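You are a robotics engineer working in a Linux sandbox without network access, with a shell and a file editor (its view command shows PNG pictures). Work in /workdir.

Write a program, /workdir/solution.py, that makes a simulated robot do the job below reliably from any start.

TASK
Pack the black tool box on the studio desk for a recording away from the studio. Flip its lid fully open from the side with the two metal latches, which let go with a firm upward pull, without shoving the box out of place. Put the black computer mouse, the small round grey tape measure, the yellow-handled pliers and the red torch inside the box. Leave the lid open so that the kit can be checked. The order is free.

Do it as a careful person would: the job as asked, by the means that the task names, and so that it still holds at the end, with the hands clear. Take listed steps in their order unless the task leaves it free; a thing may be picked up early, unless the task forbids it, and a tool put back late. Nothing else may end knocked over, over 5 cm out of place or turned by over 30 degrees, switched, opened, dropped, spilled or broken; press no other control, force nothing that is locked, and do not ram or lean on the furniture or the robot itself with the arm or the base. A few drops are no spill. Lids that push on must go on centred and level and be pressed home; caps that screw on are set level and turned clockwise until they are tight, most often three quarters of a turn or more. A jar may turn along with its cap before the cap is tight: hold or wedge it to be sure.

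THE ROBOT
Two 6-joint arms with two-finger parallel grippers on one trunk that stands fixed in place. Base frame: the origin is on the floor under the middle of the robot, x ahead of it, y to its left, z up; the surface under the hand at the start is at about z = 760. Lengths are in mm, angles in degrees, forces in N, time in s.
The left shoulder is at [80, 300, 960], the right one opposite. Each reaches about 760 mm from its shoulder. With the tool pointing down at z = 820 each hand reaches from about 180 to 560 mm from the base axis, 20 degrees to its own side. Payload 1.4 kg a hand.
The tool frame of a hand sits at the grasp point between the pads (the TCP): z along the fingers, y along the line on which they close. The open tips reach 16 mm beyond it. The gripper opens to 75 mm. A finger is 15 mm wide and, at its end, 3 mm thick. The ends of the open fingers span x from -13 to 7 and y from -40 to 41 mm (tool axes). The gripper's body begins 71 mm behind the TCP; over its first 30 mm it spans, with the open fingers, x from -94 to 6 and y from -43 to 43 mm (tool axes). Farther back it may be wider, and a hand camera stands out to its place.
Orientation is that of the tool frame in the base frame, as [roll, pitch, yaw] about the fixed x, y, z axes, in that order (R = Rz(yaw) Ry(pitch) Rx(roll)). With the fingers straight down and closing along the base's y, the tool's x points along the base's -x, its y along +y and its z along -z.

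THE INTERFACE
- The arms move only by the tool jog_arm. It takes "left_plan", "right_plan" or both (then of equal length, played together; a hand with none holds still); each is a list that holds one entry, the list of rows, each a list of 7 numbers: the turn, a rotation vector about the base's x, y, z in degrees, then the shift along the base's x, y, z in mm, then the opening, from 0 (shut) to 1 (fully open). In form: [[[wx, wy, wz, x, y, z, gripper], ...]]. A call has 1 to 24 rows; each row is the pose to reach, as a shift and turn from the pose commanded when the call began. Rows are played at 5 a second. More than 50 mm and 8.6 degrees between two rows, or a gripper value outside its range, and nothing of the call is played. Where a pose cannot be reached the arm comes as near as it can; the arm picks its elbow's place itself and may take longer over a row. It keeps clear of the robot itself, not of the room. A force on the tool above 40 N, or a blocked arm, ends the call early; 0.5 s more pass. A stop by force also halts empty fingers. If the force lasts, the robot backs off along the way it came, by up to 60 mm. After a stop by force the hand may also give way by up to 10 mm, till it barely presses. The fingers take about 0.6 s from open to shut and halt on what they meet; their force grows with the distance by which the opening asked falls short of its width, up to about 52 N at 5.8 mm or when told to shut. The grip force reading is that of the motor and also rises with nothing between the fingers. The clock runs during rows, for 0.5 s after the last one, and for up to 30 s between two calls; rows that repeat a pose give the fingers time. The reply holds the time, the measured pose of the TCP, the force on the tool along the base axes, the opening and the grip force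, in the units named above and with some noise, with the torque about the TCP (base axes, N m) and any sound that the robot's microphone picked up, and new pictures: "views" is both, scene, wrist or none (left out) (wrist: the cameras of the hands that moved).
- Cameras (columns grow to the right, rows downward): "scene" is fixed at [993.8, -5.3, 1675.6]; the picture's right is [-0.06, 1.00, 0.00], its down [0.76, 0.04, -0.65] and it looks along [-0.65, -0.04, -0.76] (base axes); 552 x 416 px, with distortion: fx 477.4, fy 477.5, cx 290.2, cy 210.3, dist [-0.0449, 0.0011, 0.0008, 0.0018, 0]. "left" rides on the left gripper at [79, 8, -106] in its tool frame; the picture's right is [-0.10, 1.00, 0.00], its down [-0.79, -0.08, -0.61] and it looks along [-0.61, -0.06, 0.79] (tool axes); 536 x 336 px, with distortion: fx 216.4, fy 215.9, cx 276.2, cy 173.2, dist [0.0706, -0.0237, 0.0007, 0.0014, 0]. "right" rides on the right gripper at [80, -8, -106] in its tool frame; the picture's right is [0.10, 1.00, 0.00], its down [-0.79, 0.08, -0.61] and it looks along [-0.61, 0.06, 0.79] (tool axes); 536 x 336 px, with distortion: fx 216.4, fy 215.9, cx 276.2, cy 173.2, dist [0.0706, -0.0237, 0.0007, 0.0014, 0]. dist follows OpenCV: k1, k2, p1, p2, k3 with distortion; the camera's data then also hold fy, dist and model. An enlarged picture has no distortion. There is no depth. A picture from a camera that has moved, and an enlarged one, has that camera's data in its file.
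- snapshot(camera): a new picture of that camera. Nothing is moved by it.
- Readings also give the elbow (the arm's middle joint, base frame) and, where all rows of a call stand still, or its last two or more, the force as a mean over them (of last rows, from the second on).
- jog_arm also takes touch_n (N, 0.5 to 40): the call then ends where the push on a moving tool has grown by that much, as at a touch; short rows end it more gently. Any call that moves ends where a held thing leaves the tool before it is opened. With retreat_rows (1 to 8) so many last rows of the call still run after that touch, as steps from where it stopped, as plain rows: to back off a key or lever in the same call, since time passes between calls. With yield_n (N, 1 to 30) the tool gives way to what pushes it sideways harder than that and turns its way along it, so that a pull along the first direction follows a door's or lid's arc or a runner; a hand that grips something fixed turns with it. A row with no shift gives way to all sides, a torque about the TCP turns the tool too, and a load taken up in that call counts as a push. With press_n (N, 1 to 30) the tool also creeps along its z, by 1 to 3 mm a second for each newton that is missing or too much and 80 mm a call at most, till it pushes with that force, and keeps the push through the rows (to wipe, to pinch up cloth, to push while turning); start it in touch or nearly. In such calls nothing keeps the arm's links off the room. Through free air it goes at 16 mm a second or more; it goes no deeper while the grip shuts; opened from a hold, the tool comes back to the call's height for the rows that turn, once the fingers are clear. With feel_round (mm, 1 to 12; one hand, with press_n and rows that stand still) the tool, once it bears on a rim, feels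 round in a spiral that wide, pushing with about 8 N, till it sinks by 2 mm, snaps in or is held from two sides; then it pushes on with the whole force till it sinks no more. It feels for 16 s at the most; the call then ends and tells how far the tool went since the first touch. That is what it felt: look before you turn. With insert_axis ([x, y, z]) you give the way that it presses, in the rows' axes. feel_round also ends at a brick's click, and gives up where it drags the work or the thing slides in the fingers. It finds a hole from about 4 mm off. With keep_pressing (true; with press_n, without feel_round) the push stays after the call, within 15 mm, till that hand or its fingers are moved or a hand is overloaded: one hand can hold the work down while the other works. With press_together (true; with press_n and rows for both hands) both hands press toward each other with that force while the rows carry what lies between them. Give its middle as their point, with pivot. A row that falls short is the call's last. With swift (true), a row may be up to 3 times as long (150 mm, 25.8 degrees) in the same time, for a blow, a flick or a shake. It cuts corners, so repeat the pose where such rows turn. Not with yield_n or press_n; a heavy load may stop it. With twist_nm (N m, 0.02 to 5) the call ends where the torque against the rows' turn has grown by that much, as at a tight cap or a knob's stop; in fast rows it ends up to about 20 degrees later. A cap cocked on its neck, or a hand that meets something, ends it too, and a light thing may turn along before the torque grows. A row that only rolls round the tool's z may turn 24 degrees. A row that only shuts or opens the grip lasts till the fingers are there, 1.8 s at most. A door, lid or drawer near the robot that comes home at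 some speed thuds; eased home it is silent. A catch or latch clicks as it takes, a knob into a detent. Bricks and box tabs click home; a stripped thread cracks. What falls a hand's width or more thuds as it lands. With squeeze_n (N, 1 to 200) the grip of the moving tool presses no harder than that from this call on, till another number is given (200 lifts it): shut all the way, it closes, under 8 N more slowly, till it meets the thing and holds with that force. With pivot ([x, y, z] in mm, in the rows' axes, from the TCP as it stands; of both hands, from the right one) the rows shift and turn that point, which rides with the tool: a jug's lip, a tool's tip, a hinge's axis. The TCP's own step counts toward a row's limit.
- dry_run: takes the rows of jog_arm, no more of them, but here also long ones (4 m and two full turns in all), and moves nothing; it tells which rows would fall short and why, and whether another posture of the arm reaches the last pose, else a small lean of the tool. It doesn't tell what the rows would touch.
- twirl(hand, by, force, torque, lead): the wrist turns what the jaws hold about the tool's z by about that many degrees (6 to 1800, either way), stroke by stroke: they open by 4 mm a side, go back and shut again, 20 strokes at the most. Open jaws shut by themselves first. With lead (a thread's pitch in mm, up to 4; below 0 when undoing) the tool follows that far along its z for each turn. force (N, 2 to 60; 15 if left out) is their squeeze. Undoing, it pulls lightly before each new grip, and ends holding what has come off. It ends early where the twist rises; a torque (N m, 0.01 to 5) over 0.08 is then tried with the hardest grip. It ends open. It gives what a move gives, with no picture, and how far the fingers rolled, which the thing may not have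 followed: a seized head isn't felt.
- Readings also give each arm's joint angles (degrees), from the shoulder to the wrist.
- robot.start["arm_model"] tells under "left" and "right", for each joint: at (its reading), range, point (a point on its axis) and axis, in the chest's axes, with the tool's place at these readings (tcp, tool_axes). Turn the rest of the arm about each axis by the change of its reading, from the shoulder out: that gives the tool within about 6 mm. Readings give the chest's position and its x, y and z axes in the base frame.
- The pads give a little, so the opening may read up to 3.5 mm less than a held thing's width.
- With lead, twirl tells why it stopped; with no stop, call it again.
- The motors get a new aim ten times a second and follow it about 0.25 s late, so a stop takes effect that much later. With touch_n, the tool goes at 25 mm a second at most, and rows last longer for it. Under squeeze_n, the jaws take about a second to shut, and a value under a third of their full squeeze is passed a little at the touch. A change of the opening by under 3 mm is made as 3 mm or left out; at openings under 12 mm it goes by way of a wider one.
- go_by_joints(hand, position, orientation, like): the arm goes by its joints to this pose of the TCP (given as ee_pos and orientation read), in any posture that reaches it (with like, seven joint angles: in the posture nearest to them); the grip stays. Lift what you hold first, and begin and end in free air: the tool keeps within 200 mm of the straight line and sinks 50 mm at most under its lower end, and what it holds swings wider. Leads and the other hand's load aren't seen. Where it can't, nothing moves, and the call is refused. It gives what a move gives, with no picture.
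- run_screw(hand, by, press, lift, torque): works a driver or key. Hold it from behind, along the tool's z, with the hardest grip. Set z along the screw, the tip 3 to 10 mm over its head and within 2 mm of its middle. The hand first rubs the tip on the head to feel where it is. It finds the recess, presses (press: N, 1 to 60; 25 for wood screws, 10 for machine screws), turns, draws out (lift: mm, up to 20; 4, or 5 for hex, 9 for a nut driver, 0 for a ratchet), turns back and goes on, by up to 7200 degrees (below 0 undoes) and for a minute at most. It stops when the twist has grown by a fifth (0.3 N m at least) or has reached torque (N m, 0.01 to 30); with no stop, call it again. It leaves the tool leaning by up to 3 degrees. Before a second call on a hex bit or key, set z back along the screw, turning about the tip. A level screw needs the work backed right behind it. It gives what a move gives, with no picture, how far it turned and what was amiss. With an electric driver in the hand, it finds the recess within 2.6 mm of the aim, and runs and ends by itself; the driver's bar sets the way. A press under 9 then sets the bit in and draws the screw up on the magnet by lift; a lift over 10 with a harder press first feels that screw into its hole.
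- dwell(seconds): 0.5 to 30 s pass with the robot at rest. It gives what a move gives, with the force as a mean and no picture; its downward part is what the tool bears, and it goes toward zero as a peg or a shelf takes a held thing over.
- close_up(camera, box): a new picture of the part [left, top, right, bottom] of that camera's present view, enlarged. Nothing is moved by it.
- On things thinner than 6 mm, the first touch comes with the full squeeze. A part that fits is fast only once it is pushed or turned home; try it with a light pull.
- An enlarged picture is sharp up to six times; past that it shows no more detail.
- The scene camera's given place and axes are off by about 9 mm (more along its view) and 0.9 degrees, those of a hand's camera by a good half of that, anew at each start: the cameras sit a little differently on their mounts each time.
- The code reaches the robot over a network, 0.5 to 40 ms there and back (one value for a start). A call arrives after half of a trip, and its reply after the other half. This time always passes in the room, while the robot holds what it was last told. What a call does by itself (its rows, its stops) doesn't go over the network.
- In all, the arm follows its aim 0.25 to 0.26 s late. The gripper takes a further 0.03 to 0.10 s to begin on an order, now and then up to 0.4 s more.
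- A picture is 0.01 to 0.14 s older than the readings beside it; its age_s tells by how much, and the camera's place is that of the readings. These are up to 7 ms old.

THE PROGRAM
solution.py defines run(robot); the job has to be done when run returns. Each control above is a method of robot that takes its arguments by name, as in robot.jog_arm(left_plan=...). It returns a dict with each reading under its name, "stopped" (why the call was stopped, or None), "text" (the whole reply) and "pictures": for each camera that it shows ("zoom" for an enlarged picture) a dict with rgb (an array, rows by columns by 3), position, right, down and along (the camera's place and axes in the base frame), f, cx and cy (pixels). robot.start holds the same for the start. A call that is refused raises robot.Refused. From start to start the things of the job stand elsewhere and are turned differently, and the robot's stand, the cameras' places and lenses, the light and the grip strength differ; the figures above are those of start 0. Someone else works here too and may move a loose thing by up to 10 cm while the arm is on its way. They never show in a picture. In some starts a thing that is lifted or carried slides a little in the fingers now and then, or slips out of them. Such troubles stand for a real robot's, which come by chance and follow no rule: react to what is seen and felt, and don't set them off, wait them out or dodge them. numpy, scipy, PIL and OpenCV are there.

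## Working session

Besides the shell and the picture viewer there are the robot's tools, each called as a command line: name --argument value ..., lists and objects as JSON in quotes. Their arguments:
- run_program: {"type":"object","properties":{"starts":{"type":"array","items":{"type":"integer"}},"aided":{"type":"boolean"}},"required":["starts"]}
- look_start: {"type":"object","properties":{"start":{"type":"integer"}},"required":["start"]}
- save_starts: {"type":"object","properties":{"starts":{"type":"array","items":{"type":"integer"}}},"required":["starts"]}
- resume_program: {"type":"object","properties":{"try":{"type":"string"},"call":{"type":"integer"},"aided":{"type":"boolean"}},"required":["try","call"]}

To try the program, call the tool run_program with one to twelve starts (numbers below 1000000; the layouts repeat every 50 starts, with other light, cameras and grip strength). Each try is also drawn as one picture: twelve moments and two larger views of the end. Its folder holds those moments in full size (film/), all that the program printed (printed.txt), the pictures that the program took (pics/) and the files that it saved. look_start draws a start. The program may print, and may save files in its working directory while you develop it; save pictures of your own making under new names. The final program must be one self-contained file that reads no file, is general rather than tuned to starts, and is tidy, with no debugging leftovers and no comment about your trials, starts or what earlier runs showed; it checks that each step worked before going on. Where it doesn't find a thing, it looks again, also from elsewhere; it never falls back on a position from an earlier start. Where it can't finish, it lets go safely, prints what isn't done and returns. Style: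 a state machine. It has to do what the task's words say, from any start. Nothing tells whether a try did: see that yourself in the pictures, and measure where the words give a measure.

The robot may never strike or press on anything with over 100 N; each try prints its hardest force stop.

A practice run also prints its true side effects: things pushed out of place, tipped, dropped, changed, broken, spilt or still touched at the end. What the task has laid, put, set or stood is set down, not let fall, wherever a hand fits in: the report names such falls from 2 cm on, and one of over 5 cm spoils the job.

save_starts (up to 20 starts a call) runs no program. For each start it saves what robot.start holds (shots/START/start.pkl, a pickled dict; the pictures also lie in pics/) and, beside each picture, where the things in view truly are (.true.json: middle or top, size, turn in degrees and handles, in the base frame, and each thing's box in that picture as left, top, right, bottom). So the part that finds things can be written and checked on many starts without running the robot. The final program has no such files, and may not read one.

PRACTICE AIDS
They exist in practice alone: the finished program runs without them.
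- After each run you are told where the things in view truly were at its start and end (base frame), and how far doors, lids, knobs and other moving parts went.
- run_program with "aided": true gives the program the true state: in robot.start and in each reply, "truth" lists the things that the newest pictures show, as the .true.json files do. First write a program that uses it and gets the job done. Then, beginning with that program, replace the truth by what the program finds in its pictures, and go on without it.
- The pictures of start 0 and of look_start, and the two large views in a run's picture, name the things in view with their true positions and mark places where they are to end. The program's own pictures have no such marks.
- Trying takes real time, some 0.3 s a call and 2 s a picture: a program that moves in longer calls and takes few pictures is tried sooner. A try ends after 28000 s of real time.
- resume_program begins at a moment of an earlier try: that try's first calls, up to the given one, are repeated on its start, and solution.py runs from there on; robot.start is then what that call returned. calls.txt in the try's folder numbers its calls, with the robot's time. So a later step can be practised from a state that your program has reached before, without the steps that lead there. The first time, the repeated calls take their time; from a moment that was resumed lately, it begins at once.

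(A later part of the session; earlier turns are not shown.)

run_program --starts '[83,88,77,92,79]' --aided true

```text
start 83: the program ran to its end; ended at 3346 s after 1466 calls; force stops 2, the hardest at 40 N; side effects: none; picture: runs/076_start83/film.png
truly, at the start (base frame, mm): tool box lid middle [502.0, 179.0, 927.0], turned to -0.0 degrees (shut 0.0, open 105.0); computer mouse middle [574.0, -139.0, 779.0], turned 64.0 degrees; tool box middle [501.0, 179.0, 821.0], turned 97.0 degrees; tape measure middle [282.0, 283.0, 793.0], turned -22.0 degrees; pliers middle [300.0, -241.0, 768.0], turned 161.0 degrees; torch middle [288.0, 29.0, 782.0], turned -87.0 degrees; tumbler middle [540.0, -360.0, 806.0], turned -90.0 degrees; mug middle [570.0, -480.0, 807.0], turned -30.0 degrees; controller bounce key middle [720.0, -270.0, 794.0], slid to -0.0 (shut 0.0, open 3.0); controller undo key middle [720.0, -236.0, 794.0], slid to -0.0 (shut 0.0, open 3.0); controller stop key middle [720.0, -202.0, 794.0], slid to -0.0 (shut 0.0, open 3.0); notepad middle [430.0, 580.0, 764.0], turned -90.0 degrees; controller play key middle [720.0, -168.0, 794.0], slid to -0.0 (shut 0.0, open 3.0); controller record key middle [720.0, -134.0, 794.0], slid to -0.0 (shut 0.0, open 3.0); controller level fader middle [765.0, -335.0, 798.0], slid to 35.0 (shut 0.0, open 70.0); transport controller middle [760.0, -220.0, 775.0], turned -90.0 degrees
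truly, at the end (base frame, mm): tool box lid middle [328.0, 158.0, 977.0], turned to 105.0 degrees (shut 0.0, open 105.0); computer mouse middle [367.0, -177.0, 779.0], turned -166.0 degrees; tool box middle [501.0, 182.0, 822.0], turned 98.0 degrees; tape measure middle [486.0, 113.0, 797.0], turned -73.0 degrees; pliers middle [307.0, -135.0, 773.0], turned -151.0 degrees; torch middle [522.0, 173.0, 780.0], turned 100.0 degrees
truly, parts that move: tool box lid turns from 0 (shut) to 105 (open) degrees: -0 at the start, -0 to 105 on the way, 105 at the end; controller bounce key slides from 0 (shut) to 3 (open) mm: -0 at the start, -0 to -0 on the way, -0 at the end; controller undo key slides from 0 (shut) to 3 (open) mm: -0 at the start, -0 to -0 on the way, -0 at the end; controller stop key slides from 0 (shut) to 3 (open) mm: -0 at the start, -0 to -0 on the way, -0 at the end; controller play key slides from 0 (shut) to 3 (open) mm: -0 at the start, -0 to -0 on the way, -0 at the end; controller record key slides from 0 (shut) to 3 (open) mm: -0 at the start, -0 to -0 on the way, -0 at the end; controller level fader slides from 0 (shut) to 70 (open) mm: 35 at the start, 35 to 35 on the way, 35 at the end; controller arm key slides from 0 (shut) to 3 (open) mm: -0 at the start, -0 to -0 on the way, -0 at the end
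 spot 3 False pliers [ -0.8 -19.8  -3.7] 0.42 true z [-6. 32.] tilt 31 [-31.8  49.1  32.3]
  spot 4 False pliers [-25.4  36.   24.7] 0.41 true z [-6. 32.] tilt 31 [-7.2 -6.8  4. ]
  spot 2 False pliers [-2.9 -2.8 -2.4] 0.44 true z [-6. 32.] tilt 31 [-29.7  32.1  31. ]
  spot 3 False pliers [-22.5  32.3  22.9] 0.43 true z [-6. 32.] tilt 31 [-10.1  -3.    5.7]
  spot 4 False pliers [-23.6  31.9  21.7] 0.44 true z [-6. 32.] tilt 31 [-9.  -2.6  6.9]
  spot 2 False pliers [ -12.9 -431.3  -91.5] 0.36 true z [-6. 32.] tilt 31 [-19.7 100.6 120.1]
  spot 3 False pliers [  -4.9 -426.   -90.1] 0.35 true z [-6. 32.] tilt 31 [-27.7  95.3 118.7]
  spot 4 False pliers [  -4.5 -425.9  -90.3] 0.38 true z [-6. 32.] tilt 31 [-28.1  95.2 118.9]
  spot 2 False pliers [403.4 -69.1  74.8] 0.29 true z [-6. 32.] tilt 31 [-76.   98.3 -46.1]
  spot 3 False pliers [400.3  37.2  90.7] 0.28 true z [-6. 32.] tilt 31 [-72.9  -7.9 -62. ]
  spot 4 False pliers [400.3  37.2  91. ] 0.27 true z [-6. 32.] tilt 31 [-72.9  -8.  -62.4]
  spot 2 False pliers [ 339.8 -110.8  271.1] 0.33 true z [-6. 32.] tilt 31 [-12.4 140.  117.6]
  spot 3 False pliers [ 181.2 -460.    80.8] 0.32 true z [-6. 32.] tilt 31 [146.2 129.3 -52.1]
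  spot 4 False pliers [384.1  16.9 263.5] 0.29 true z [-6. 32.] tilt 31 [-56.7  12.4 125.1]
  spot 2 False pliers [101.1 586.2  -7.4] 0.23 true z [-6. 32.] tilt 31 [-133.7  163.1   36.1]
  spot 3 False pliers [-143.8  342.3   69.2] 0.21 true z [-6. 32.] tilt 31 [111.2  47.  -40.6]
  spot 4 False pliers [-26.5 642.2 356.7] 0.19 true z [-6. 32.] tilt 31 [ -6.1 107.1  31.9]
  spot 2 False pliers [482.3 249.5  92.2] 0.29 true z [-6. 32.] tilt 31 [-154.9  139.8  -63.6]
  spot 3 False pliers [461.1 325.6  78.2] 0.29 true z [-6. 32.] tilt 31 [-133.7   63.7  -49.5]
  spot 4 False pliers [460.7 324.3  77. ] 0.29 true z [-6. 32.] tilt 31 [-133.3   65.   -48.4]
  spot 2 True pliers [189.3 303.9  94.1] 0.25 true z [-6. 32.] tilt 31 [138.1  85.4 -65.5]
  spot 3 True pliers [194.1 286.4 104.8] 0.25 true z [-6. 32.] tilt 31 [133.3 102.8 -76.2]
  spot 4 True pliers [193.5 286.  104.3] 0.26 true z [-6. 32.] tilt 31 [133.9 103.3 -75.7]
The pliers is not to be seen.
== 1448 find t 3290
  spot 2 False mouse [ 8.6 14.4 -7.7] 0.5 true z [-7. 45.] tilt 15 [ 153.   158.1 -137.9]
mouse Packing left None -inf loss inf fall False
== 1457 finish t 3306
box fit [-4.2  0.1  0.8] 104.09 0.34 0.19
  refit [-2.7  0.1  0.6]
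== 1466 done t 3346
Not done: the pliers is not in the box; the mouse is not in the box.

start 88: the program ran to its end; ended at 777 s after 363 calls; force stops 0; side effects: none; picture: runs/076_start88/film.png
truly, at the start (base frame, mm): tool box lid middle [548.0, 138.0, 927.0], turned to -0.0 degrees (shut 0.0, open 105.0); computer mouse middle [546.0, -276.0, 779.0], turned -21.0 degrees; tool box middle [547.0, 138.0, 821.0], turned 89.0 degrees; tape measure middle [382.0, 187.0, 793.0], turned 111.0 degrees; pliers middle [366.0, -267.0, 768.0], turned -29.0 degrees; torch middle [343.0, 46.0, 782.0], turned 134.0 degrees; tumbler middle [590.0, -410.0, 806.0], turned -90.0 degrees; notepad middle [480.0, 530.0, 764.0], turned -90.0 degrees; mug middle [620.0, -530.0, 807.0], turned -30.0 degrees; controller undo key middle [770.0, -286.0, 794.0], slid to -0.0 (shut 0.0, open 3.0); controller bounce key middle [770.0, -320.0, 794.0], slid to -0.0 (shut 0.0, open 3.0); controller stop key middle [770.0, -252.0, 794.0], slid to -0.0 (shut 0.0, open 3.0); controller play key middle [770.0, -218.0, 794.0], slid to -0.0 (shut 0.0, open 3.0); controller record key middle [770.0, -184.0, 794.0], slid to -0.0 (shut 0.0, open 3.0); controller arm key middle [770.0, -150.0, 794.0], slid to -0.0 (shut 0.0, open 3.0); transport controller middle [810.0, -270.0, 775.0], turned -90.0 degrees
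truly, at the end (base frame, mm): tool box lid middle [372.0, 147.0, 977.0], turned to 105.0 degrees (shut 0.0, open 105.0); computer mouse middle [551.0, 32.0, 783.0], turned 1.0 degrees; tool box middle [547.0, 148.0, 821.0], turned 90.0 degrees; tape measure middle [576.0, 239.0, 797.0], turned 104.0 degrees; pliers middle [562.0, 112.0, 772.0], turned -35.0 degrees; torch middle [517.0, 244.0, 786.0], turned -100.0 degrees
truly, parts that move: tool box lid turns from 0 (shut) to 105 (open) degrees: -0 at the start, -0 to 105 on the way, 105 at the end; controller undo key slides from 0 (shut) to 3 (open) mm: -0 at the start, -0 to -0 on the way, -0 at the end; controller bounce key slides from 0 (shut) to 3 (open) mm: -0 at the start, -0 to -0 on the way, -0 at the end; controller stop key slides from 0 (shut) to 3 (open) mm: -0 at the start, -0 to -0 on the way, -0 at the end; controller play key slides from 0 (shut) to 3 (open) mm: -0 at the start, -0 to -0 on the way, -0 at the end; controller record key slides from 0 (shut) to 3 (open) mm: -0 at the start, -0 to -0 on the way, -0 at the end; controller arm key slides from 0 (shut) to 3 (open) mm: -0 at the start, -0 to -0 on the way, -0 at the end; controller level fader slides from 0 (shut) to 70 (open) mm: 35 at the start, 35 to 35 on the way, 35 at the end
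 0 [ 2.5 -7.6 -1.5]
  down [ 1.5 -0.4 -6.3] dz 4.47 124.57
  grip 28.8 [-1.7  0.3 -0.7]
  over 28.6 true z [121. 203.] tilt 27 
  set 28.3 [ 0.5 -2.1  3. ] true z [-3. 77.] tilt 28 
  left true z [-6. 57.] tilt 36 [-3.5 -9.7 -0.3]
  spot 2 True torch [ -9.    1.6 359.4] 0.59 true z [-6. 57.] tilt 36 [  5.4 -11.2   0.3]
mouse Packing right [  -0.5   -7.6   -6.4    5.7   76.8 -118.8    1.    61.5   83.3   37.    -9.8] 2.44 loss 4.33 fall 31.72
  hover [-6.6  1.6 -4. ] 0.51 rival [-1.3 -0.2 -2.4] 0.52 true z [ 0. 38.] tilt 0 [ -4.7 -16.2   1.9]
  hover [-0.8 -2.3 -0.6] 0.44 rival [106.5   3.5  18.1] 0.36 true z [ 0. 38.] tilt 0 [ -4.1 -14.1   2.4]
  down [-0.6  1.7  3. ] dz -3.18 45.55
  grip 56.4 [-0.7  2.4  4.1]
  over 56.4 true z [124. 234.] tilt 43 
  set 56.4 [-0.5 -1.2  0.3] true z [ -5. 106.] tilt 43 
  left true z [-3. 49.] tilt 14 [  5.2 -22.9  -1.7]
  spot 2 True mouse [ 4.4 -9.9 -7. ] 0.48 true z [-3. 49.] tilt 14 [  0.8 -13.    5.3]
tape measure Packing left [  0.5  10.9  -1.8  -0.2  86.3  89.2 -23.6  47.3 104.4   8.4  -8.1] 17.92 loss 0.0 fall 2.19
  hover [2.7 7.5 4. ] 0.35 rival [0.5 0.2 1.8] 0.37 true z [ 0. 67.] tilt 1 [ -3.6  -8.  179. ]
  hover [ -5.8 -11.1  -0.7] 0.31 rival [ -4.8   4.4 -14.1] 0.35 true z [ 0. 67.] tilt 1 [   4.2    7.6 -178.1]
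  down [-0.8 -2.9 -4.3] dz 4.51 64.85
  grip 31.9 [-0.8 -0.4 -3.5]
  over 31.7 true z [126. 196.] tilt 7 
  set 31.7 [ 1.5 -1.7  5.4] true z [ 4. 76.] tilt 9 
  left true z [ 4. 71.] tilt 1 [  6.3 -12.2 179.7]
  spot 2 True tape measure [ -0.5   4.1 359.2] 0.41 true z [ 4. 71.] tilt 1 [   6.8  -16.3 -179.5]
  spot 3 True tape measure [ -0.2   3.7 181. ] 0.44 true z [ 4. 71.] tilt 1 [  6.4 -15.9  -1.3]
pliers Packing right [ -0.5  -0.4  -6.1  -1.9  85.  -27.5 -22.3  71.7 -73.4 -32.9  33.3] 6.16 loss 2.72 fall 27.86
  hover [ 2.   0.7 -0.8] 0.64 rival [-0.2  0.   0.2] 0.64 true z [-2. 17.] tilt 1 [ 22.8 -48.5  31.1]
  hover [-0.2  1.1  0.4] 0.59 rival [  -0.   -0. -360.] 0.59 true z [-2. 17.] tilt 1 [ 23.3 -49.6  30.7]
  down [-1.   0.2  2. ] dz -2.05 107.61
  grip 14.6 [-0.7  0.3  3.5]
  over 14.4 true z [123. 169.] tilt 54 
  set 14.4 [0.9 1.2 4.2] true z [ 1. 46.] tilt 54 
  left true z [ 2. 21.] tilt 1 [-10.2 -37.6  18.8]
  spot 2 True pliers [  7.   13.  355.8] 0.73 true z [ 2. 21.] tilt 1 [-17.3 -50.6  23. ]
== 352 finish t 741
box fit [-2.6 -1.   0.5] 104.41 0.27 0.15
box fit [-3.4 -2.6  0.1] 104.12 0.34 0.17
  refit [-2.3 -2.   0.1]
== 363 done t 777
The kit is in the box and the lid is open.

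start 77: the program ran to its end; ended at 897 s after 455 calls; force stops 0; side effects: none; picture: runs/076_start77/film.png
truly, at the start (base frame, mm): tool box lid middle [552.0, 143.0, 927.0], turned to -0.0 degrees (shut 0.0, open 105.0); computer mouse middle [595.0, -170.0, 779.0], turned 158.0 degrees; tool box middle [553.0, 143.0, 821.0], turned -103.0 degrees; tape measure middle [331.0, 243.0, 793.0], turned 162.0 degrees; pliers middle [294.0, -191.0, 768.0], turned 1.0 degrees; torch middle [317.0, 77.0, 782.0], turned 134.0 degrees; tumbler middle [540.0, -410.0, 806.0], turned -90.0 degrees; notepad middle [430.0, 530.0, 764.0], turned -90.0 degrees; mug middle [570.0, -530.0, 807.0], turned -30.0 degrees; controller undo key middle [720.0, -286.0, 794.0], slid to -0.0 (shut 0.0, open 3.0); controller bounce key middle [720.0, -320.0, 794.0], slid to -0.0 (shut 0.0, open 3.0); controller stop key middle [720.0, -252.0, 794.0], slid to -0.0 (shut 0.0, open 3.0); controller play key middle [720.0, -218.0, 794.0], slid to -0.0 (shut 0.0, open 3.0); controller record key middle [720.0, -184.0, 794.0], slid to -0.0 (shut 0.0, open 3.0); controller arm key middle [720.0, -150.0, 794.0], slid to -0.0 (shut 0.0, open 3.0); transport controller middle [760.0, -270.0, 775.0], turned -90.0 degrees
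truly, at the end (base frame, mm): tool box lid middle [715.0, 110.0, 977.0], turned to 105.0 degrees (shut 0.0, open 105.0); computer mouse middle [590.0, 32.0, 790.0], turned 178.0 degrees; tool box middle [543.0, 143.0, 821.0], turned -101.0 degrees; tape measure middle [464.0, 48.0, 780.0], turned 91.0 degrees; pliers middle [568.0, 70.0, 772.0], turned 70.0 degrees; torch middle [543.0, 171.0, 786.0], turned -109.0 degrees
truly, parts that move: tool box lid turns from 0 (shut) to 105 (open) degrees: -0 at the start, -0 to 105 on the way, 105 at the end; controller undo key slides from 0 (shut) to 3 (open) mm: -0 at the start, -0 to -0 on the way, -0 at the end; controller bounce key slides from 0 (shut) to 3 (open) mm: -0 at the start, -0 to -0 on the way, -0 at the end; controller stop key slides from 0 (shut) to 3 (open) mm: -0 at the start, -0 to -0 on the way, -0 at the end; controller play key slides from 0 (shut) to 3 (open) mm: -0 at the start, -0 to -0 on the way, -0 at the end; controller record key slides from 0 (shut) to 3 (open) mm: -0 at the start, -0 to -0 on the way, -0 at the end; controller arm key slides from 0 (shut) to 3 (open) mm: -0 at the start, -0 to -0 on the way, -0 at the end; controller level fader slides from 0 (shut) to 70 (open) mm: 35 at the start, 35 to 35 on the way, 35 at the end
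 [ 0. 44.] tilt 0 [-3.3 -1.6 -1.9]
  down [-1. -1. -0.] dz 0.34 122.53
  grip 29.6 [-3.  -0.5  0.7]
  over 29.2 true z [130. 177.] tilt 1 
  set 28.9 [ 0.2 -0.8  3.3] true z [ 2. 52.] tilt 3 
  left true z [ 4. 48.] tilt 0 [ -3.6 -11.5  -2.7]
  spot 2 True torch [ -2.6  -4.5 359.4] 0.63 true z [ 4. 48.] tilt 0 [-1.  -7.  -2.1]
mouse Staging right [   0.5   23.8   -0.9   -0.9   90.   422.1 -139.6  -65.2] 6.99 loss 8.0 fall 0.0
  hover [0.1 0.6 4. ] 0.42 rival [110.3 -93.6  34.7] 0.36 true z [ 0. 38.] tilt 0 [-9.7 -8.4  1. ]
  hover [-13.6   4.2  -1.4] 0.18 rival [  45.2   62.8 -140.6] 0.39 true z [ 0. 38.] tilt 0 [-44.9 -68.2   1.1]
== 343 find t 701
  spot 2 False mouse [-50.5 -55.9   5.4] 0.57 true z [ 0. 38.] tilt 0 [-8.  -8.  -5.7]
tape measure Packing left [  0.5  19.3  -0.7   0.3  90.   90.9 -20.4  23.8 -87.6  33.8  -2.4] 19.62 loss 0.0 fall 6.67
  hover [ 0.4 -2.6 -0.4] 0.42 rival [-0.  0. -0.] 0.42 true z [ 0. 67.] tilt 1 [-2.5 -3.3 -2. ]
  hover [1.8 0.7 3.2] 0.37 rival [ 0.2 -0.   0. ] 0.37 true z [ 0. 67.] tilt 1 [-3.9 -4.4 -5.2]
  down [-1.6 -0.7  0.4] dz 0.16 139.08
  grip 32.0 [ 0.  -0.3  2. ]
  over 32.0 true z [125. 208.] tilt 13 
  set 32.0 [ 4.7 -5.1  8.4] true z [10. 92.] tilt 12 
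  left true z [ 4. 36.] tilt 90 [-54.1  -0.6  -1.6]
  spot 2 True tape measure [-38.6  18.7 -12.9] 0.27 true z [ 4. 36.] tilt 90 [-15.5 -19.4  11.3]
  spot 3 True tape measure [-49.3   4.1 112.3] 0.38 true z [ 4. 36.] tilt 90 [  -4.8   -4.7 -113.9]
  spot 4 True tape measure [ -52.     6.1 -314.4] 0.49 true z [ 4. 36.] tilt 90 [ -2.1  -6.7 -47.3]
mouse Packing right [  0.5  12.2  -6.3  10.2  89.7 127.7  44.8  43.2 101.2   8.7 -27.9] 8.63 loss 0.0 fall 19.09
  hover [-1.1  1.8  1.9] 0.45 rival [0.  0.  0.2] 0.45 true z [ 0. 38.] tilt 0 [-7.  -9.9 -7.6]
  hover [-1.9 -1.3  1.6] 0.42 rival [ 78.6 -59.   28.7] 0.4 true z [ 0. 38.] tilt 0 [-5.1 -7.9 -8.9]
  down [2.4 3.1 1.6] dz -2.32 71.95
  grip 57.8 [2.9 4.  2.1]
  over 55.8 true z [135. 214.] tilt 35 
  set 55.8 [1.5 0.6 4.5] true z [ 5. 82.] tilt 36 
  left true z [-5. 65.] tilt 27 [ 10.1   1.1 -11.7]
  spot 2 True mouse [ 30.2  32.9 173. ] 0.32 true z [-5. 65.] tilt 27 [-20.1 -31.8 175.3]
  spot 3 True mouse [ 21.9   8.9 348.6] 0.36 true z [-5. 65.] tilt 27 [-11.8  -7.8  -0.3]
  spot 4 True mouse [ 22.1  15.8 355.5] 0.39 true z [-5. 65.] tilt 27 [-12.  -14.7  -7.3]
== 444 finish t 853
box fit [-0.2  0.8  0.5] 105.72 0.36 0.16
  refit [-0.3  1.   0.4]
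== 455 done t 898
The kit is in the box and the lid is open.

start 92: the program ran to its end; ended at 780 s after 381 calls; force stops 0; side effects: computer mouse was let fall 3 cm into its place; picture: runs/076_start92/film.png
truly, at the start (base frame, mm): tool box lid middle [561.0, 172.0, 927.0], turned to -0.0 degrees (shut 0.0, open 105.0); computer mouse middle [614.0, -150.0, 779.0], turned 169.0 degrees; tool box middle [560.0, 172.0, 821.0], turned 82.0 degrees; tape measure middle [309.0, 221.0, 793.0], turned -71.0 degrees; pliers middle [410.0, -324.0, 768.0], turned -174.0 degrees; torch middle [324.0, -47.0, 782.0], turned -107.0 degrees; tumbler middle [590.0, -410.0, 806.0], turned -90.0 degrees; notepad middle [480.0, 530.0, 764.0], turned -90.0 degrees; mug middle [620.0, -530.0, 807.0], turned -30.0 degrees; controller bounce key middle [770.0, -320.0, 794.0], slid to -0.0 (shut 0.0, open 3.0); controller undo key middle [770.0, -286.0, 794.0], slid to -0.0 (shut 0.0, open 3.0); controller stop key middle [770.0, -252.0, 794.0], slid to -0.0 (shut 0.0, open 3.0); controller play key middle [770.0, -218.0, 794.0], slid to -0.0 (shut 0.0, open 3.0); controller record key middle [770.0, -184.0, 794.0], slid to -0.0 (shut 0.0, open 3.0); controller arm key middle [770.0, -150.0, 794.0], slid to -0.0 (shut 0.0, open 3.0); transport controller middle [810.0, -270.0, 775.0], turned -90.0 degrees
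truly, at the end (base frame, mm): tool box lid middle [401.0, 210.0, 977.0], turned to 105.0 degrees (shut 0.0, open 105.0); computer mouse middle [563.0, 82.0, 783.0], turned -2.0 degrees; tool box middle [574.0, 189.0, 821.0], turned 83.0 degrees; tape measure middle [566.0, 290.0, 797.0], turned -106.0 degrees; pliers middle [610.0, 168.0, 772.0], turned 111.0 degrees; torch middle [606.0, 152.0, 793.0], turned 109.0 degrees
truly, parts that move: tool box lid turns from 0 (shut) to 105 (open) degrees: -0 at the start, -0 to 105 on the way, 105 at the end; controller bounce key slides from 0 (shut) to 3 (open) mm: -0 at the start, -0 to -0 on the way, -0 at the end; controller undo key slides from 0 (shut) to 3 (open) mm: -0 at the start, -0 to -0 on the way, -0 at the end; controller stop key slides from 0 (shut) to 3 (open) mm: -0 at the start, -0 to -0 on the way, -0 at the end; controller play key slides from 0 (shut) to 3 (open) mm: -0 at the start, -0 to -0 on the way, -0 at the end; controller record key slides from 0 (shut) to 3 (open) mm: -0 at the start, -0 to -0 on the way, -0 at the end; controller arm key slides from 0 (shut) to 3 (open) mm: -0 at the start, -0 to -0 on the way, -0 at the end; controller level fader slides from 0 (shut) to 70 (open) mm: 35 at the start, 35 to 35 on the way, 35 at the end
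lt 1 [-7.2 -0.2 -1.1]
  down [-1.2  0.1  1.9] dz -2.03 81.0
  grip 51.3 [-1.4  1.3  2.2]
  over 51.3 true z [132. 190.] tilt 39 
  set 51.3 [1.7 1.7 7.6] true z [13. 73.] tilt 41 
  left true z [ 2. 21.] tilt 1 [12.  -6.7  3.6]
  spot 2 True pliers [-0.1  2.2  5.5] 0.73 true z [ 2. 21.] tilt 1 [12.2 -8.9 -1.8]
torch Packing right [  0.5   1.4 -20.5   9.4  66.9 -34.9 -26.2  52.8 -81.2 -24.9  39.4] 3.45 loss 0.36 fall 28.09
  hover [ 1.9  1.8 -0.2] 0.56 rival [-1.  -2.   0.2] 0.56 true z [ 0. 44.] tilt 0 [ 0.5 -8.3 -2.1]
  hover [ 0.  -0.2 -0.1] 0.58 rival [-0.2 -0.4  0.1] 0.57 true z [ 0. 44.] tilt 0 [ 1.  -7.5 -2. ]
  down [-0.5  0.3 -2.3] dz 2.06 109.95
  grip 28.1 [-0.7  0.5 -1. ]
  over 28.1 true z [112. 225.] tilt 63 
  set 28.1 [1.  0.4 2.4] true z [ -8. 106.] tilt 65 
  left true z [-4. 70.] tilt 24 [ -4.  -21.8  -8.4]
  spot 2 True torch [ -5.2  -1.  -11.2] 0.43 true z [-4. 70.] tilt 24 [  1.2 -20.8   2.7]
  spot 3 True torch [-9.9 -4.5 -6.9] 0.51 true z [-4. 70.] tilt 24 [  5.9 -17.3  -1.6]
mouse Packing right [  -0.5  -18.     1.4   12.9   90.  -118.1   -4.    41.8   71.2   41.8  -11.8] 0.69 loss 0.0 fall 33.91
  hover [-1.3 -1.2  3.4] 0.56 rival [-0.   0.2  0.3] 0.56 true z [ 0. 38.] tilt 0 [ -2.6 -12.4   0.2]
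  hover [ 0.   0.6 -0.5] 0.52 rival [0.8 2.6 0.7] 0.53 true z [ 0. 38.] tilt 0 [ -2.6 -13.    0.7]
  down [-1.9 -1.9  1.8] dz -2.34 34.55
  grip 55.1 [-2.3 -3.6  2.4]
  over 54.5 true z [117. 243.] tilt 59 
  set 54.5 [ 3.  -0.4  4.1] true z [ -7. 119.] tilt 60 
  left true z [ 3. 42.] tilt 1 [ -6.9 -13.2  -4.1]
  spot 2 True mouse [-12.   -0.8  -1.2] 0.41 true z [ 3. 42.] tilt 1 [  5.1 -12.4  -2.8]
  spot 3 True mouse [-12.1   1.3   0.9] 0.48 true z [ 3. 42.] tilt 1 [  5.2 -14.5  -5. ]
tape measure Packing left [  0.5 -27.4  -1.1  -0.7  90.   54.7  23.1  45.9  63.8  13.9  -3.7] 3.07 loss 4.04 fall 23.24
  hover [ 1.3  1.4 -4. ] 0.34 rival [ 0.1  0.1 -0.4] 0.34 true z [ 0. 67.] tilt 1 [ 8.4 -9.3  2.7]
  hover [ 0.2  1.1 -4. ] 0.29 rival [ 1.1  0.6 10.5] 0.3 true z [ 0. 67.] tilt 1 [ 9.  -9.6  4.1]
  down [0.1 0.6 1. ] dz -0.81 151.53
  grip 31.9 [-1.2  1.8  2.2]
  over 31.9 true z [133. 233.] tilt 41 
  set 31.9 [-3.   1.6  0.7] true z [ 13. 113.] tilt 42 
  left true z [ 4. 71.] tilt 1 [6.8 0.2 7.7]
  spot 2 True tape measure [ -2.3  15.7 196.6] 0.42 true z [ 4. 71.] tilt 1 [  9.1 -15.5 171.1]
== 374 finish t 753
box fit [-6.2  0.5  0.3] 103.53 0.38 0.18
  refit [ 0.  -2.  -0.7]
== 381 done t 780
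The kit is in the box and the lid is open.

start 79: the program ran to its end; ended at 786 s after 406 calls; force stops 2, the hardest at 40 N; side effects: none; picture: runs/076_start79/film.png
truly, at the start (base frame, mm): tool box lid middle [563.0, 72.0, 927.0], turned to -0.0 degrees (shut 0.0, open 105.0); computer mouse middle [510.0, -220.0, 779.0], turned -32.0 degrees; tool box middle [564.0, 72.0, 821.0], turned -92.0 degrees; tape measure middle [277.0, 236.0, 793.0], turned 28.0 degrees; pliers middle [304.0, -311.0, 768.0], turned 70.0 degrees; torch middle [297.0, -41.0, 782.0], turned 102.0 degrees; notepad middle [430.0, 430.0, 764.0], turned -90.0 degrees; tumbler middle [540.0, -510.0, 806.0], turned -90.0 degrees; controller record key middle [720.0, -284.0, 794.0], slid to -0.0 (shut 0.0, open 3.0); controller play key middle [720.0, -318.0, 794.0], slid to -0.0 (shut 0.0, open 3.0); controller arm key middle [720.0, -250.0, 794.0], slid to -0.0 (shut 0.0, open 3.0); controller stop key middle [720.0, -352.0, 794.0], slid to -0.0 (shut 0.0, open 3.0); water bottle middle [640.0, 390.0, 866.0], turned -90.0 degrees; controller undo key middle [720.0, -386.0, 794.0], slid to -0.0 (shut 0.0, open 3.0); lid middle [640.0, 390.0, 970.0], turned -90.0 degrees; controller bounce key middle [720.0, -420.0, 794.0], slid to -0.0 (shut 0.0, open 3.0)
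truly, at the end (base frame, mm): tool box lid middle [744.0, 76.0, 977.0], turned to 105.0 degrees (shut 0.0, open 105.0); computer mouse middle [634.0, 83.0, 787.0], turned -8.0 degrees; tool box middle [569.0, 74.0, 821.0], turned -89.0 degrees; tape measure middle [544.0, 146.0, 797.0], turned 65.0 degrees; pliers middle [584.0, 32.0, 772.0], turned -77.0 degrees; torch middle [550.0, -19.0, 786.0], turned 104.0 degrees; lid middle [640.0, 390.0, 970.0], turned -90.0 degrees; notepad middle [430.0, 430.0, 764.0], turned -90.0 degrees
truly, parts that move: tool box lid turns from 0 (shut) to 105 (open) degrees: -0 at the start, -0 to 105 on the way, 105 at the end; controller record key slides from 0 (shut) to 3 (open) mm: -0 at the start, -0 to -0 on the way, -0 at the end; controller play key slides from 0 (shut) to 3 (open) mm: -0 at the start, -0 to -0 on the way, -0 at the end; controller arm key slides from 0 (shut) to 3 (open) mm: -0 at the start, -0 to -0 on the way, -0 at the end; controller stop key slides from 0 (shut) to 3 (open) mm: -0 at the start, -0 to -0 on the way, -0 at the end; controller undo key slides from 0 (shut) to 3 (open) mm: -0 at the start, -0 to -0 on the way, -0 at the end; controller bounce key slides from 0 (shut) to 3 (open) mm: -0 at the start, -0 to -0 on the way, -0 at the end; controller track knob turns from 0 (shut) to 270 (open) degrees: 0 at the start, 0 to 0 on the way, 0 at the end
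 tilt 10 
  set 29.3 [ 2.3 -1.8  6.7] true z [ 0. 57.] tilt 9 
  left true z [ 4. 48.] tilt 0 [  2.6 -18.4  -2.8]
  spot 2 True torch [0.3 1.1 0.6] 0.63 true z [ 4. 48.] tilt 0 [  2.3 -19.5  -3.4]
mouse Packing right [ -0.5  26.7  -2.8   1.8  90.  -14.6  33.5  17.2  78.   39.5 -28.3] 10.98 loss 0.0 fall 21.04
  hover [-2.8 -1.6 -2.4] 0.32 rival [109.2 -84.4  -2.6] 0.37 true z [ 0. 38.] tilt 0 [ -6.1 -17.4  -4.9]
  hover [ 0.4  7.9 -3. ] 0.3 rival [ 15.6   4.6 -24.7] 0.42 true z [ 0. 38.] tilt 0 [ -9.3 -26.9  -4.2]
  down [3.6 2.1 1.5] dz -3.03 90.76
  grip 60.0 [3.5 1.8 1.1]
  over 59.8 true z [140. 217.] tilt 20 
  set 59.8 [ 2.1 -0.5  2.5] true z [ 5. 82.] tilt 20 
  left true z [-6. 60.] tilt 30 [ 27.8 -30.2  -2. ]
  spot 2 True mouse [27.8 -1.9 -2.9] 0.38 true z [-6. 60.] tilt 30 [  0.  -28.3   0.9]
  spot 3 True mouse [21.  -8.  -7.8] 0.4 true z [-6. 60.] tilt 30 [  6.9 -22.2   5.8]
tape measure Packing left [  0.5  -4.9  -0.9   0.2  85.  -47.8 -34.4  10.4  65.   -4.8  -6.5] 21.07 loss 0.0 fall 0.89
  hover [-6.4  0.4  2.9] 0.32 rival [   0.8    1.  -177.5] 0.32 true z [ 0. 67.] tilt 1 [ 20.3  -8.8 174.9]
  hover [ 0.9  3.6 -0.9] 0.25 rival [-3.4 -0.6  7.9] 0.26 true z [ 0. 67.] tilt 1 [ 14.4 -12.1 178. ]
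  down [0.2 1.3 0.2] dz -0.18 136.07
  grip 32.0 [0.7 1.6 1.4]
  call 337 STOP row 9 (left hand): the held thing left the tool
pick: the tape measure has slipped
== 337 recover t 660
  slipped at [262.7 249.2 861. ] 0.0 true z [ 0. 67.] tilt 1 [ 19.4  -6.5 177.1]
  adrift left [-1.   0.6 -1.7]
  adrift right [0.2 0.1 0.5]
box fit [ 3.5  0.1 -0.7] 99.78 0.31 0.2
  refit [-1.6  4.9 -2.5]
== 351 find t 682
  spot 2 False tape measure [ -4.8  -3.5 180.5] 0.47 true z [ 0. 67.] tilt 1 [23.  -7.9 -3. ]
tape measure Packing left [ -0.5   1.4   0.1  -0.3  90.  -70.5 -29.    7.   69.5   1.4  -5.2] 21.21 loss 0.0 fall 0.81
  hover [3.1 2.  3.1] 0.33 rival [  0.1   0.  180.1] 0.33 true z [ 0. 67.] tilt 1 [19.9 -9.9 -6.1]
  hover [-1.9 -1.   0.9] 0.3 rival [ 0.1 -0.1 -0.2] 0.3 true z [ 0. 67.] tilt 1 [24.1 -7.5 -4.8]
  down [ 0.1 -0.3 -0.6] dz 0.6 140.72
  grip 31.8 [ 1.2  0.4 -0.1]
  over 31.8 true z [122. 192.] tilt 4 
  set 31.8 [-2.5 -1.3 11.6] true z [ 4. 76.] tilt 6 
  left true z [ 4. 71.] tilt 1 [ 13.1 -17.2  -4.1]
  spot 2 True tape measure [  3.5   3.1 178.8] 0.47 true z [ 4. 71.] tilt 1 [  9.6 -20.4 177.1]
== 399 finish t 758
box fit [ 4.5 -1.7  0.5] 102.84 0.34 0.19
  refit [ 3.3 -1.4 -0.1]
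== 406 done t 786
The kit is in the box and the lid is open.
```

```bash
cd /workdir/dev; wc -l ../runs/076_start83/printed.txt; cat ../runs/076_start83/printed.txt | cut -c1-150 | head -130
```

```text
375 ../runs/076_start83/printed.txt
== 0 survey t 0
matches 1066 box [492.9 197.3 279.7] 0.65
brink 220.05 -0.8 chest 161.11 2.4
pliers [ 307.7 -240.7  523.9] 0.83 [-7.7 -0.3 -2.9]
torch [284.3  36.8 275.9] 0.8 [ 3.7 -7.8 -2.9]
mouse [ 577.7 -118.1  153.8] 0.55 [ -3.7 -20.9   0.2]
tape measure [267.5 292.3 341.5] 0.56 [14.5 -9.3 -3.5]
== 46 find_latches t 83
fittings [492.9 197.3 279.7] 0.01 0.38 0.0 0.3
tape measure Staging left [  -0.     7.5    3.3   -0.3   90.   282.7 -110.8  -84.8] 11.14 loss 11.0 fall 0.0
  hover [-5.7  1.  -2.5] 0.31 rival [   3.1   -1.4 -178.4] 0.29 true z [ 0. 67.] tilt 1 [ 20.2 -10.4  -1. ]
  hover [-2.8 -2.8  0.9] 0.29 rival [   1.5   -0.5 -177.7] 0.28 true z [ 0. 67.] tilt 1 [18.  -6.6 -4. ]
  down [-1.5 -1.6  0.1] dz 0.05 147.07
  grip 31.9 [-4.4 -1.1  1.2]
  over 31.9 true z [ 60. 132.] tilt 4 
  set 31.9 [-0.3 -0.1  5.3] true z [ 0. 71.] tilt 4 
  left true z [ 0. 67.] tilt 1 [ 0.5  8.9 -2.1]
  spot 2 False tape measure [  8.9   7.7 192.4] 0.32 true z [ 0. 67.] tilt 1 [ -8.4   1.2 165.5]
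  spot 3 False tape measure [  3.3  14.1 358.9] 0.41 true z [ 0. 67.] tilt 1 [-2.8 -5.2 -1. ]
== 91 unlatch t 219
lift left 18 [ 0.3  0.2 -8.2 -8.   0.1] 18 Knock [  0.6   7.3   6.6 -55.1] 9
  call 125 STOP row 4 (right hand): the force on the tool passed its limit at 40 N
127 blow 0 width 22.1 | lid -0.0 z 1 1 box [-4.7 26.2] -4.0
unlatch: the hands were stopped short
== 131 recover t 293
  adrift left [-9.9  1.3 -2.4]
  adrift right [0.8 0.6 3.8]
box fit [-1.3 -4.2 -5.3] 1.59 0.37 0
== 144 unlatch t 316
lift left 18 [-1.  -0.2 -8.  -7.3 -0.1] 18 Knock [-18.3  26.1  18.6 -46.3] 4
  call 178 STOP row 4 (right hand): the force on the tool passed its limit at 40 N
180 blow 1 width 21.8 | lid 24.4 z 1 88 box [13.6 18.3] -2.0
unlatch: the hands were stopped short
== 185 recover t 397
  anchor left [-13.8   0.   -9.1] [-0.   2.9 -0.7]
  adrift left [-1.9 -4.1  4.9]
  adrift right [-1.   1.4  3.6]
box fit [ 3.7  6.5 -0.9] 3.19 0.44 0
== 197 unlatch t 414
lift left 18 [ 0.2 -0.3 -7.8 -8.  -0.1] 18 Knock [ -9.   21.7  21.  -76.2] 5
224 set back [-3.4  3.8  0.4] latched False | lid 2.4 z 1 10 box [3.3 1.4] 0.0
box fit [ 4.7 -0.1 -0.4] 3.71 0.43 0.14
== 231 open_lid t 487
lift left 103 [ 1.   2.5 -5.7 14.6 -3.6] 17 None
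249 lifted 22.4 [ 2.2 -1.1  3.9] | lid 100.7 z 1 203 box [3.1 0.5] 0.0
254 left | lid 105.0 z 1 199 box [3.1 0.5] 0.0
box fit [-7.4  2.3 -0.4] 102.98 0.3 0.18
  refit [-3.3  0.1  2.1]
260 end | lid 105.0 z 1 199 box [3.1 0.4] 0.0
pliers Packing left [  0.   30.3  -4.4 -26.1  90.  -61.2   4.5  22.3 -64.   30.6  -4.2] 12.12 loss 0.0 fall 0.49
  hover [ 5.8 -6.9  0.3] 0.56 rival [  -0.2   -0.1 -359.9] 0.56 true z [-2. 17.] tilt 1 [-13.5   6.6  -3.2]
  hover [ 9.3 -6.  -0.1] 0.38 rival [-0.1 -0.   0. ] 0.38 true z [-2. 17.] tilt 1 [-18.7   8.   -3.1]
== 273 find t 592
  spot 2 False pliers [ 3.8 -4.7 -0.2] 0.49 true z [-2. 17.] tilt 1 [-13.2   6.6  -2.9]
  spot 3 False pliers [-1.9  3.7 -1.6] 0.62 true z [-2. 17.] tilt 1 [-7.5 -1.7 -1.5]
torch Packing left [ -0.5  -1.6   9.8  -5.6  90.  -56.6   3.4  18.4  90.4  -1.3  -9.4] 21.06 loss 0.0 fall 0.03
  hover [-0.   1.1  0.1] 0.49 rival [-0.2  0.   0.1] 0.49 true z [ 0. 44.] tilt 0 [ 3.7 -8.9 -3. ]
  hover [-2.   1.4 -0. ] 0.5 rival [-2.2 13.8 -0.9] 0.42 true z [ 0. 44.] tilt 0 [ 5.6 -9.9 -2.9]
  down [ 1.   0.2 -1.6] dz 1.67 109.12
  grip 28.8 [ 0.4 -0.7 -0.2]
  call 302 STOP row 1 (left hand): the held thing left the tool
put: the left arm met something on its way
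== 302 recover t 648
  slipped at [272.   38.6 875. ] 0.0 true z [-16.  47.] tilt 174 [32.4 27.1  6.1]
  adrift left [ 0.1  3.3 -0.9]
  adrift right [-1.2  0.1 -2.8]
box fit [ 7.1  0.  -1.3] 106.03 0.3 0.19
box fit [ 9.5 -0.9 -1.1] 106.43 0.39 0.22
  refit [ 2.7 -0.4 -0.1]
mouse Staging right [   0.5   23.5    3.6    1.    83.8  359.  -155.6  -72. ] 5.05 loss 16.26 fall 0.0
  hover [1.3 2.  4. ] 0.47 rival [-3.5 -1.9 -7.7] 0.46 true z [ 0. 38.] tilt 0 [ -5.  -22.9  -3.8]
  hover [ 0.9 -1.7 -0.5] 0.44 rival [-1.6 -4.3 -6.7] 0.44 true z [ 0. 38.] tilt 0 [ -5.6 -21.2  -3.1]
  down [-1.   0.6  1. ] dz -0.47 56.36
  grip 61.3 [-0.9 -0.7  1.4]
  over 61.3 true z [ 61. 111.] tilt 11 
  set 61.3 [ 0.9 -0.9  2.3] true z [-6. 44.] tilt 11 
  left true z [-7. 45.] tilt 14 [ -6.  -14.5  -3.5]
  spot 2 False mouse [  2.7  -1.9 353.4] 0.47 true z [-7. 45.] tilt 14 [ -8.7 -12.7   3.1]
mouse Packing left [ -0.5  15.9   9.1   0.7  89.4 -70.7  -4.   11.5 -81.3  16.2   7.1] 18.3 loss 0.0 fall 0.6
  hover [ 4.5 -7.5  4. ] 0.39 rival [ -87.1   67.7 -197.5] 0.42 true z [-7. 45.] tilt 14 [-13.2  -5.1  -0.9]
  hover [  5.  -10.7   2.1] 0.19 rival [  -5.5  -30.1 -119.4] 0.37 true z [-7. 45.] tilt 14 [-15.1   0.   -0.8]
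== 374 find t 786
  spot 2 False mouse [-16.2 -95.3  67.1] 0.44 true z [-7. 45.] tilt 14 [  6.   84.6 -65.8]
  spot 3 False mouse [ -21.2  -93.4 -115.1] 0.44 true z [-7. 45.] tilt 14 [ 11.   82.7 116.4]
tape measure Packing left [ -0.5  11.2   0.3   0.2  90.  -65.   26.2  45.  -71.1  11.3   0.1] 21.86 loss 0.0 fall 0.06
  hover [-0.6  0.6 -0.1] 0.33 rival [ 1.6 -0.9  6.5] 0.37 true z [ 0. 67.] tilt 1 [-2.2 -5.8 -1. ]
  hover [-1.1 -1.9  1.6] 0.26 rival [   0.1   16.9 -176.6] 0.3 true z [ 0. 67.] tilt 1 [-1.5 -3.4 -2.6]
  down [ 0.6 -0.8 -0.4] dz 0.24 76.01
  grip 31.9 [ 1.8 -2.   2.1]
  over 31.9 true z [133. 201.] tilt 1 
  set 31.9 [ 0.9 -1.1  1.2] true z [ 4. 72.] tilt 1 
  left true z [ 4. 71.] tilt 1 [  9.  -17.2  -3. ]
  spot 2 True tape measure [  2.9  -0.6 181.9] 0.4 true z [ 4. 71.] tilt 1 [  6.1 -16.6 175.1]
  spot 3 True tape measure [  2.   -0.4 180.3] 0.42 true z [ 4. 71.] tilt 1 [  6.9 -16.8 176.6]
pliers Staging right [   0.5   -0.4    3.7  -43.7   90.   304.4 -135.5  190. ] 6.75 loss 13.15 fall 0.0
  hover [0.  0.9 1. ] 0.68 rival [-0.  -0.   0.1] 0.68 true z [-2. 17.] tilt 1 [-7.5 -2.6 -2.5]
  hover [ 0.2 -1.2 -0.1] 0.63 rival [ 0.1  0.  -0. ] 0.63 true z [-2. 17.] tilt 1 [-7.6 -1.4 -2.4]
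  down [ 1.8 -1.2  1.6] dz -1.66 118.61
  grip 54.3 [ 1.5 -1.1  1.9]
  over 54.3 true z [68. 85.] tilt 1 
  set 54.3 [ 0.8 -1.6 37.8] true z [36. 52.] tilt 0 
  left true z [-9. 36.] tilt 38 [-0.4  4.1 14. ]
  spot 2 False pliers [ 27.7 -10.5 361. ] 0.61 true z [-9. 36.] tilt 38 [-28.1  14.6  13.1]
pliers Packing left [-0.5 -0.6  1.4 -0.4 89.7 48.5 16.   8.7 91.4 -0.7  1.4] 20.41 loss 0.0 fall 0.05
  hover [-1.6 -6.   0.5] 0.46 rival [ 0.7 -0.4  0.6] 0.46 true z [-9. 36.] tilt 38 [-26.5  20.6  12.6]
  hover [-3.5 -4.2 -0.3] 0.35 rival [-0.2  0.1 -0.3] 0.35 true z [-8. 35.] tilt 38 [-23.5  19.7  14.3]
== 480 find t 972
  spot 2 False pliers [-44.4  30.9  16.2] 0.36 true z [-8. 35.] tilt 38 [ 17.5 -15.4  -2.2]
  spot 3 False pliers [-43.9  31.4  15.6] 0.34 true z [-8. 35.] tilt 38 [ 17.  -15.9  -1.6]
  spot 4 False pliers [-24.6  40.9  14.7] 0.35 true z [-8. 35.] tilt 38 [ -2.4 -25.4  -0.7]
  spot 2 False pliers [  39.1   52.1 -173.3] 0.43 true z [-8. 35.] tilt 38 [ -66.   -36.7 -172.7]
  spot 3 False pliers [-21.3  18.1  10.5] 0.44 true z [-8. 35.] tilt 38 [-5.7 -2.7  3.5]
  spot 4 False pliers [-22.3  21.5   6.7] 0.43 true z [-8. 35.] tilt 38 [-4.6 -6.   7.3]
  spot 2 False pliers [  16.8 -443.6 -106. ] 0.4 true z [-8. 35.] tilt 38 [-43.7  99.1 120. ]
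  spot 3 False pliers [   0.9 -509.5   77.5] 0.38 true z [-8. 35.] tilt 38 [-27.8 164.9 -63.6]
  spot 4 False pliers [  52.8 -500.2   60.7] 0.32 true z [-8. 35.] tilt 38 [-79.8 155.6 -46.7]
  spot 2 False pliers [-7.  20.8 18.1] 0.36 true z [-8. 35.] tilt 38 [-20.   -5.3  -4.1]
  spot 3 False pliers [376.   89.3 -95.8] 0.34 true z [-8. 35.] tilt 38 [-43.  -73.8 109.8]
  spot 4 False pliers [  65.9   61.8 -161.9] 0.32 true z [-8. 35.] tilt 38 [-92.8 -46.4 175.9]
  spot 2 False pliers [385.2 -80.5  63.6] 0.31 true z [-8. 35.] tilt 38 [-52.1  96.  -49.6]
  spot 3 False pliers [421.1 -58.6  77.7] 0.28 true z [-8. 35.] tilt 38 [-88.   74.  -63.7]
  spot 4 False pliers [ 179.  -475.9   59.4] 0.25 true z [-8. 35.] tilt 38 [154.  131.3 -45.4]
  spot 2 False pliers [-39.3 285.6 -88.7] 0.33 true z [-8. 35.] tilt 38 [ 12.4  89.8 102.7]
  spot 3 False pliers [-27.1 291.1 -81.6] 0.3 true z [-8. 35.] tilt 38 [ 0.2 84.3 95.6]
  spot 4 False pliers [-40.4 277.  -87.6] 0.3 true z [-8. 35.] tilt 38 [ 13.5  98.5 101.6]
  spot 2 False pliers [394.9 408.8 -95.4] 0.28 true z [-8. 35.] tilt 38 [-61.8 -33.3 109.4]
  spot 3 False pliers [ 405.5  337.3 -105. ] 0.25 true z [-8. 35.] tilt 38 [-72.4  38.1 118.9]
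  spot 4 False pliers [425.8 345.  -97.7] 0.22 true z [-8. 35.] tilt 38 [-92.7  30.5 111.7]
  spot 2 True pliers [146.2 262.5  92.5] 0.13 true z [-8. 35.] tilt 38 [-173.1  112.9  -78.5]
The pliers is not to be seen.
```

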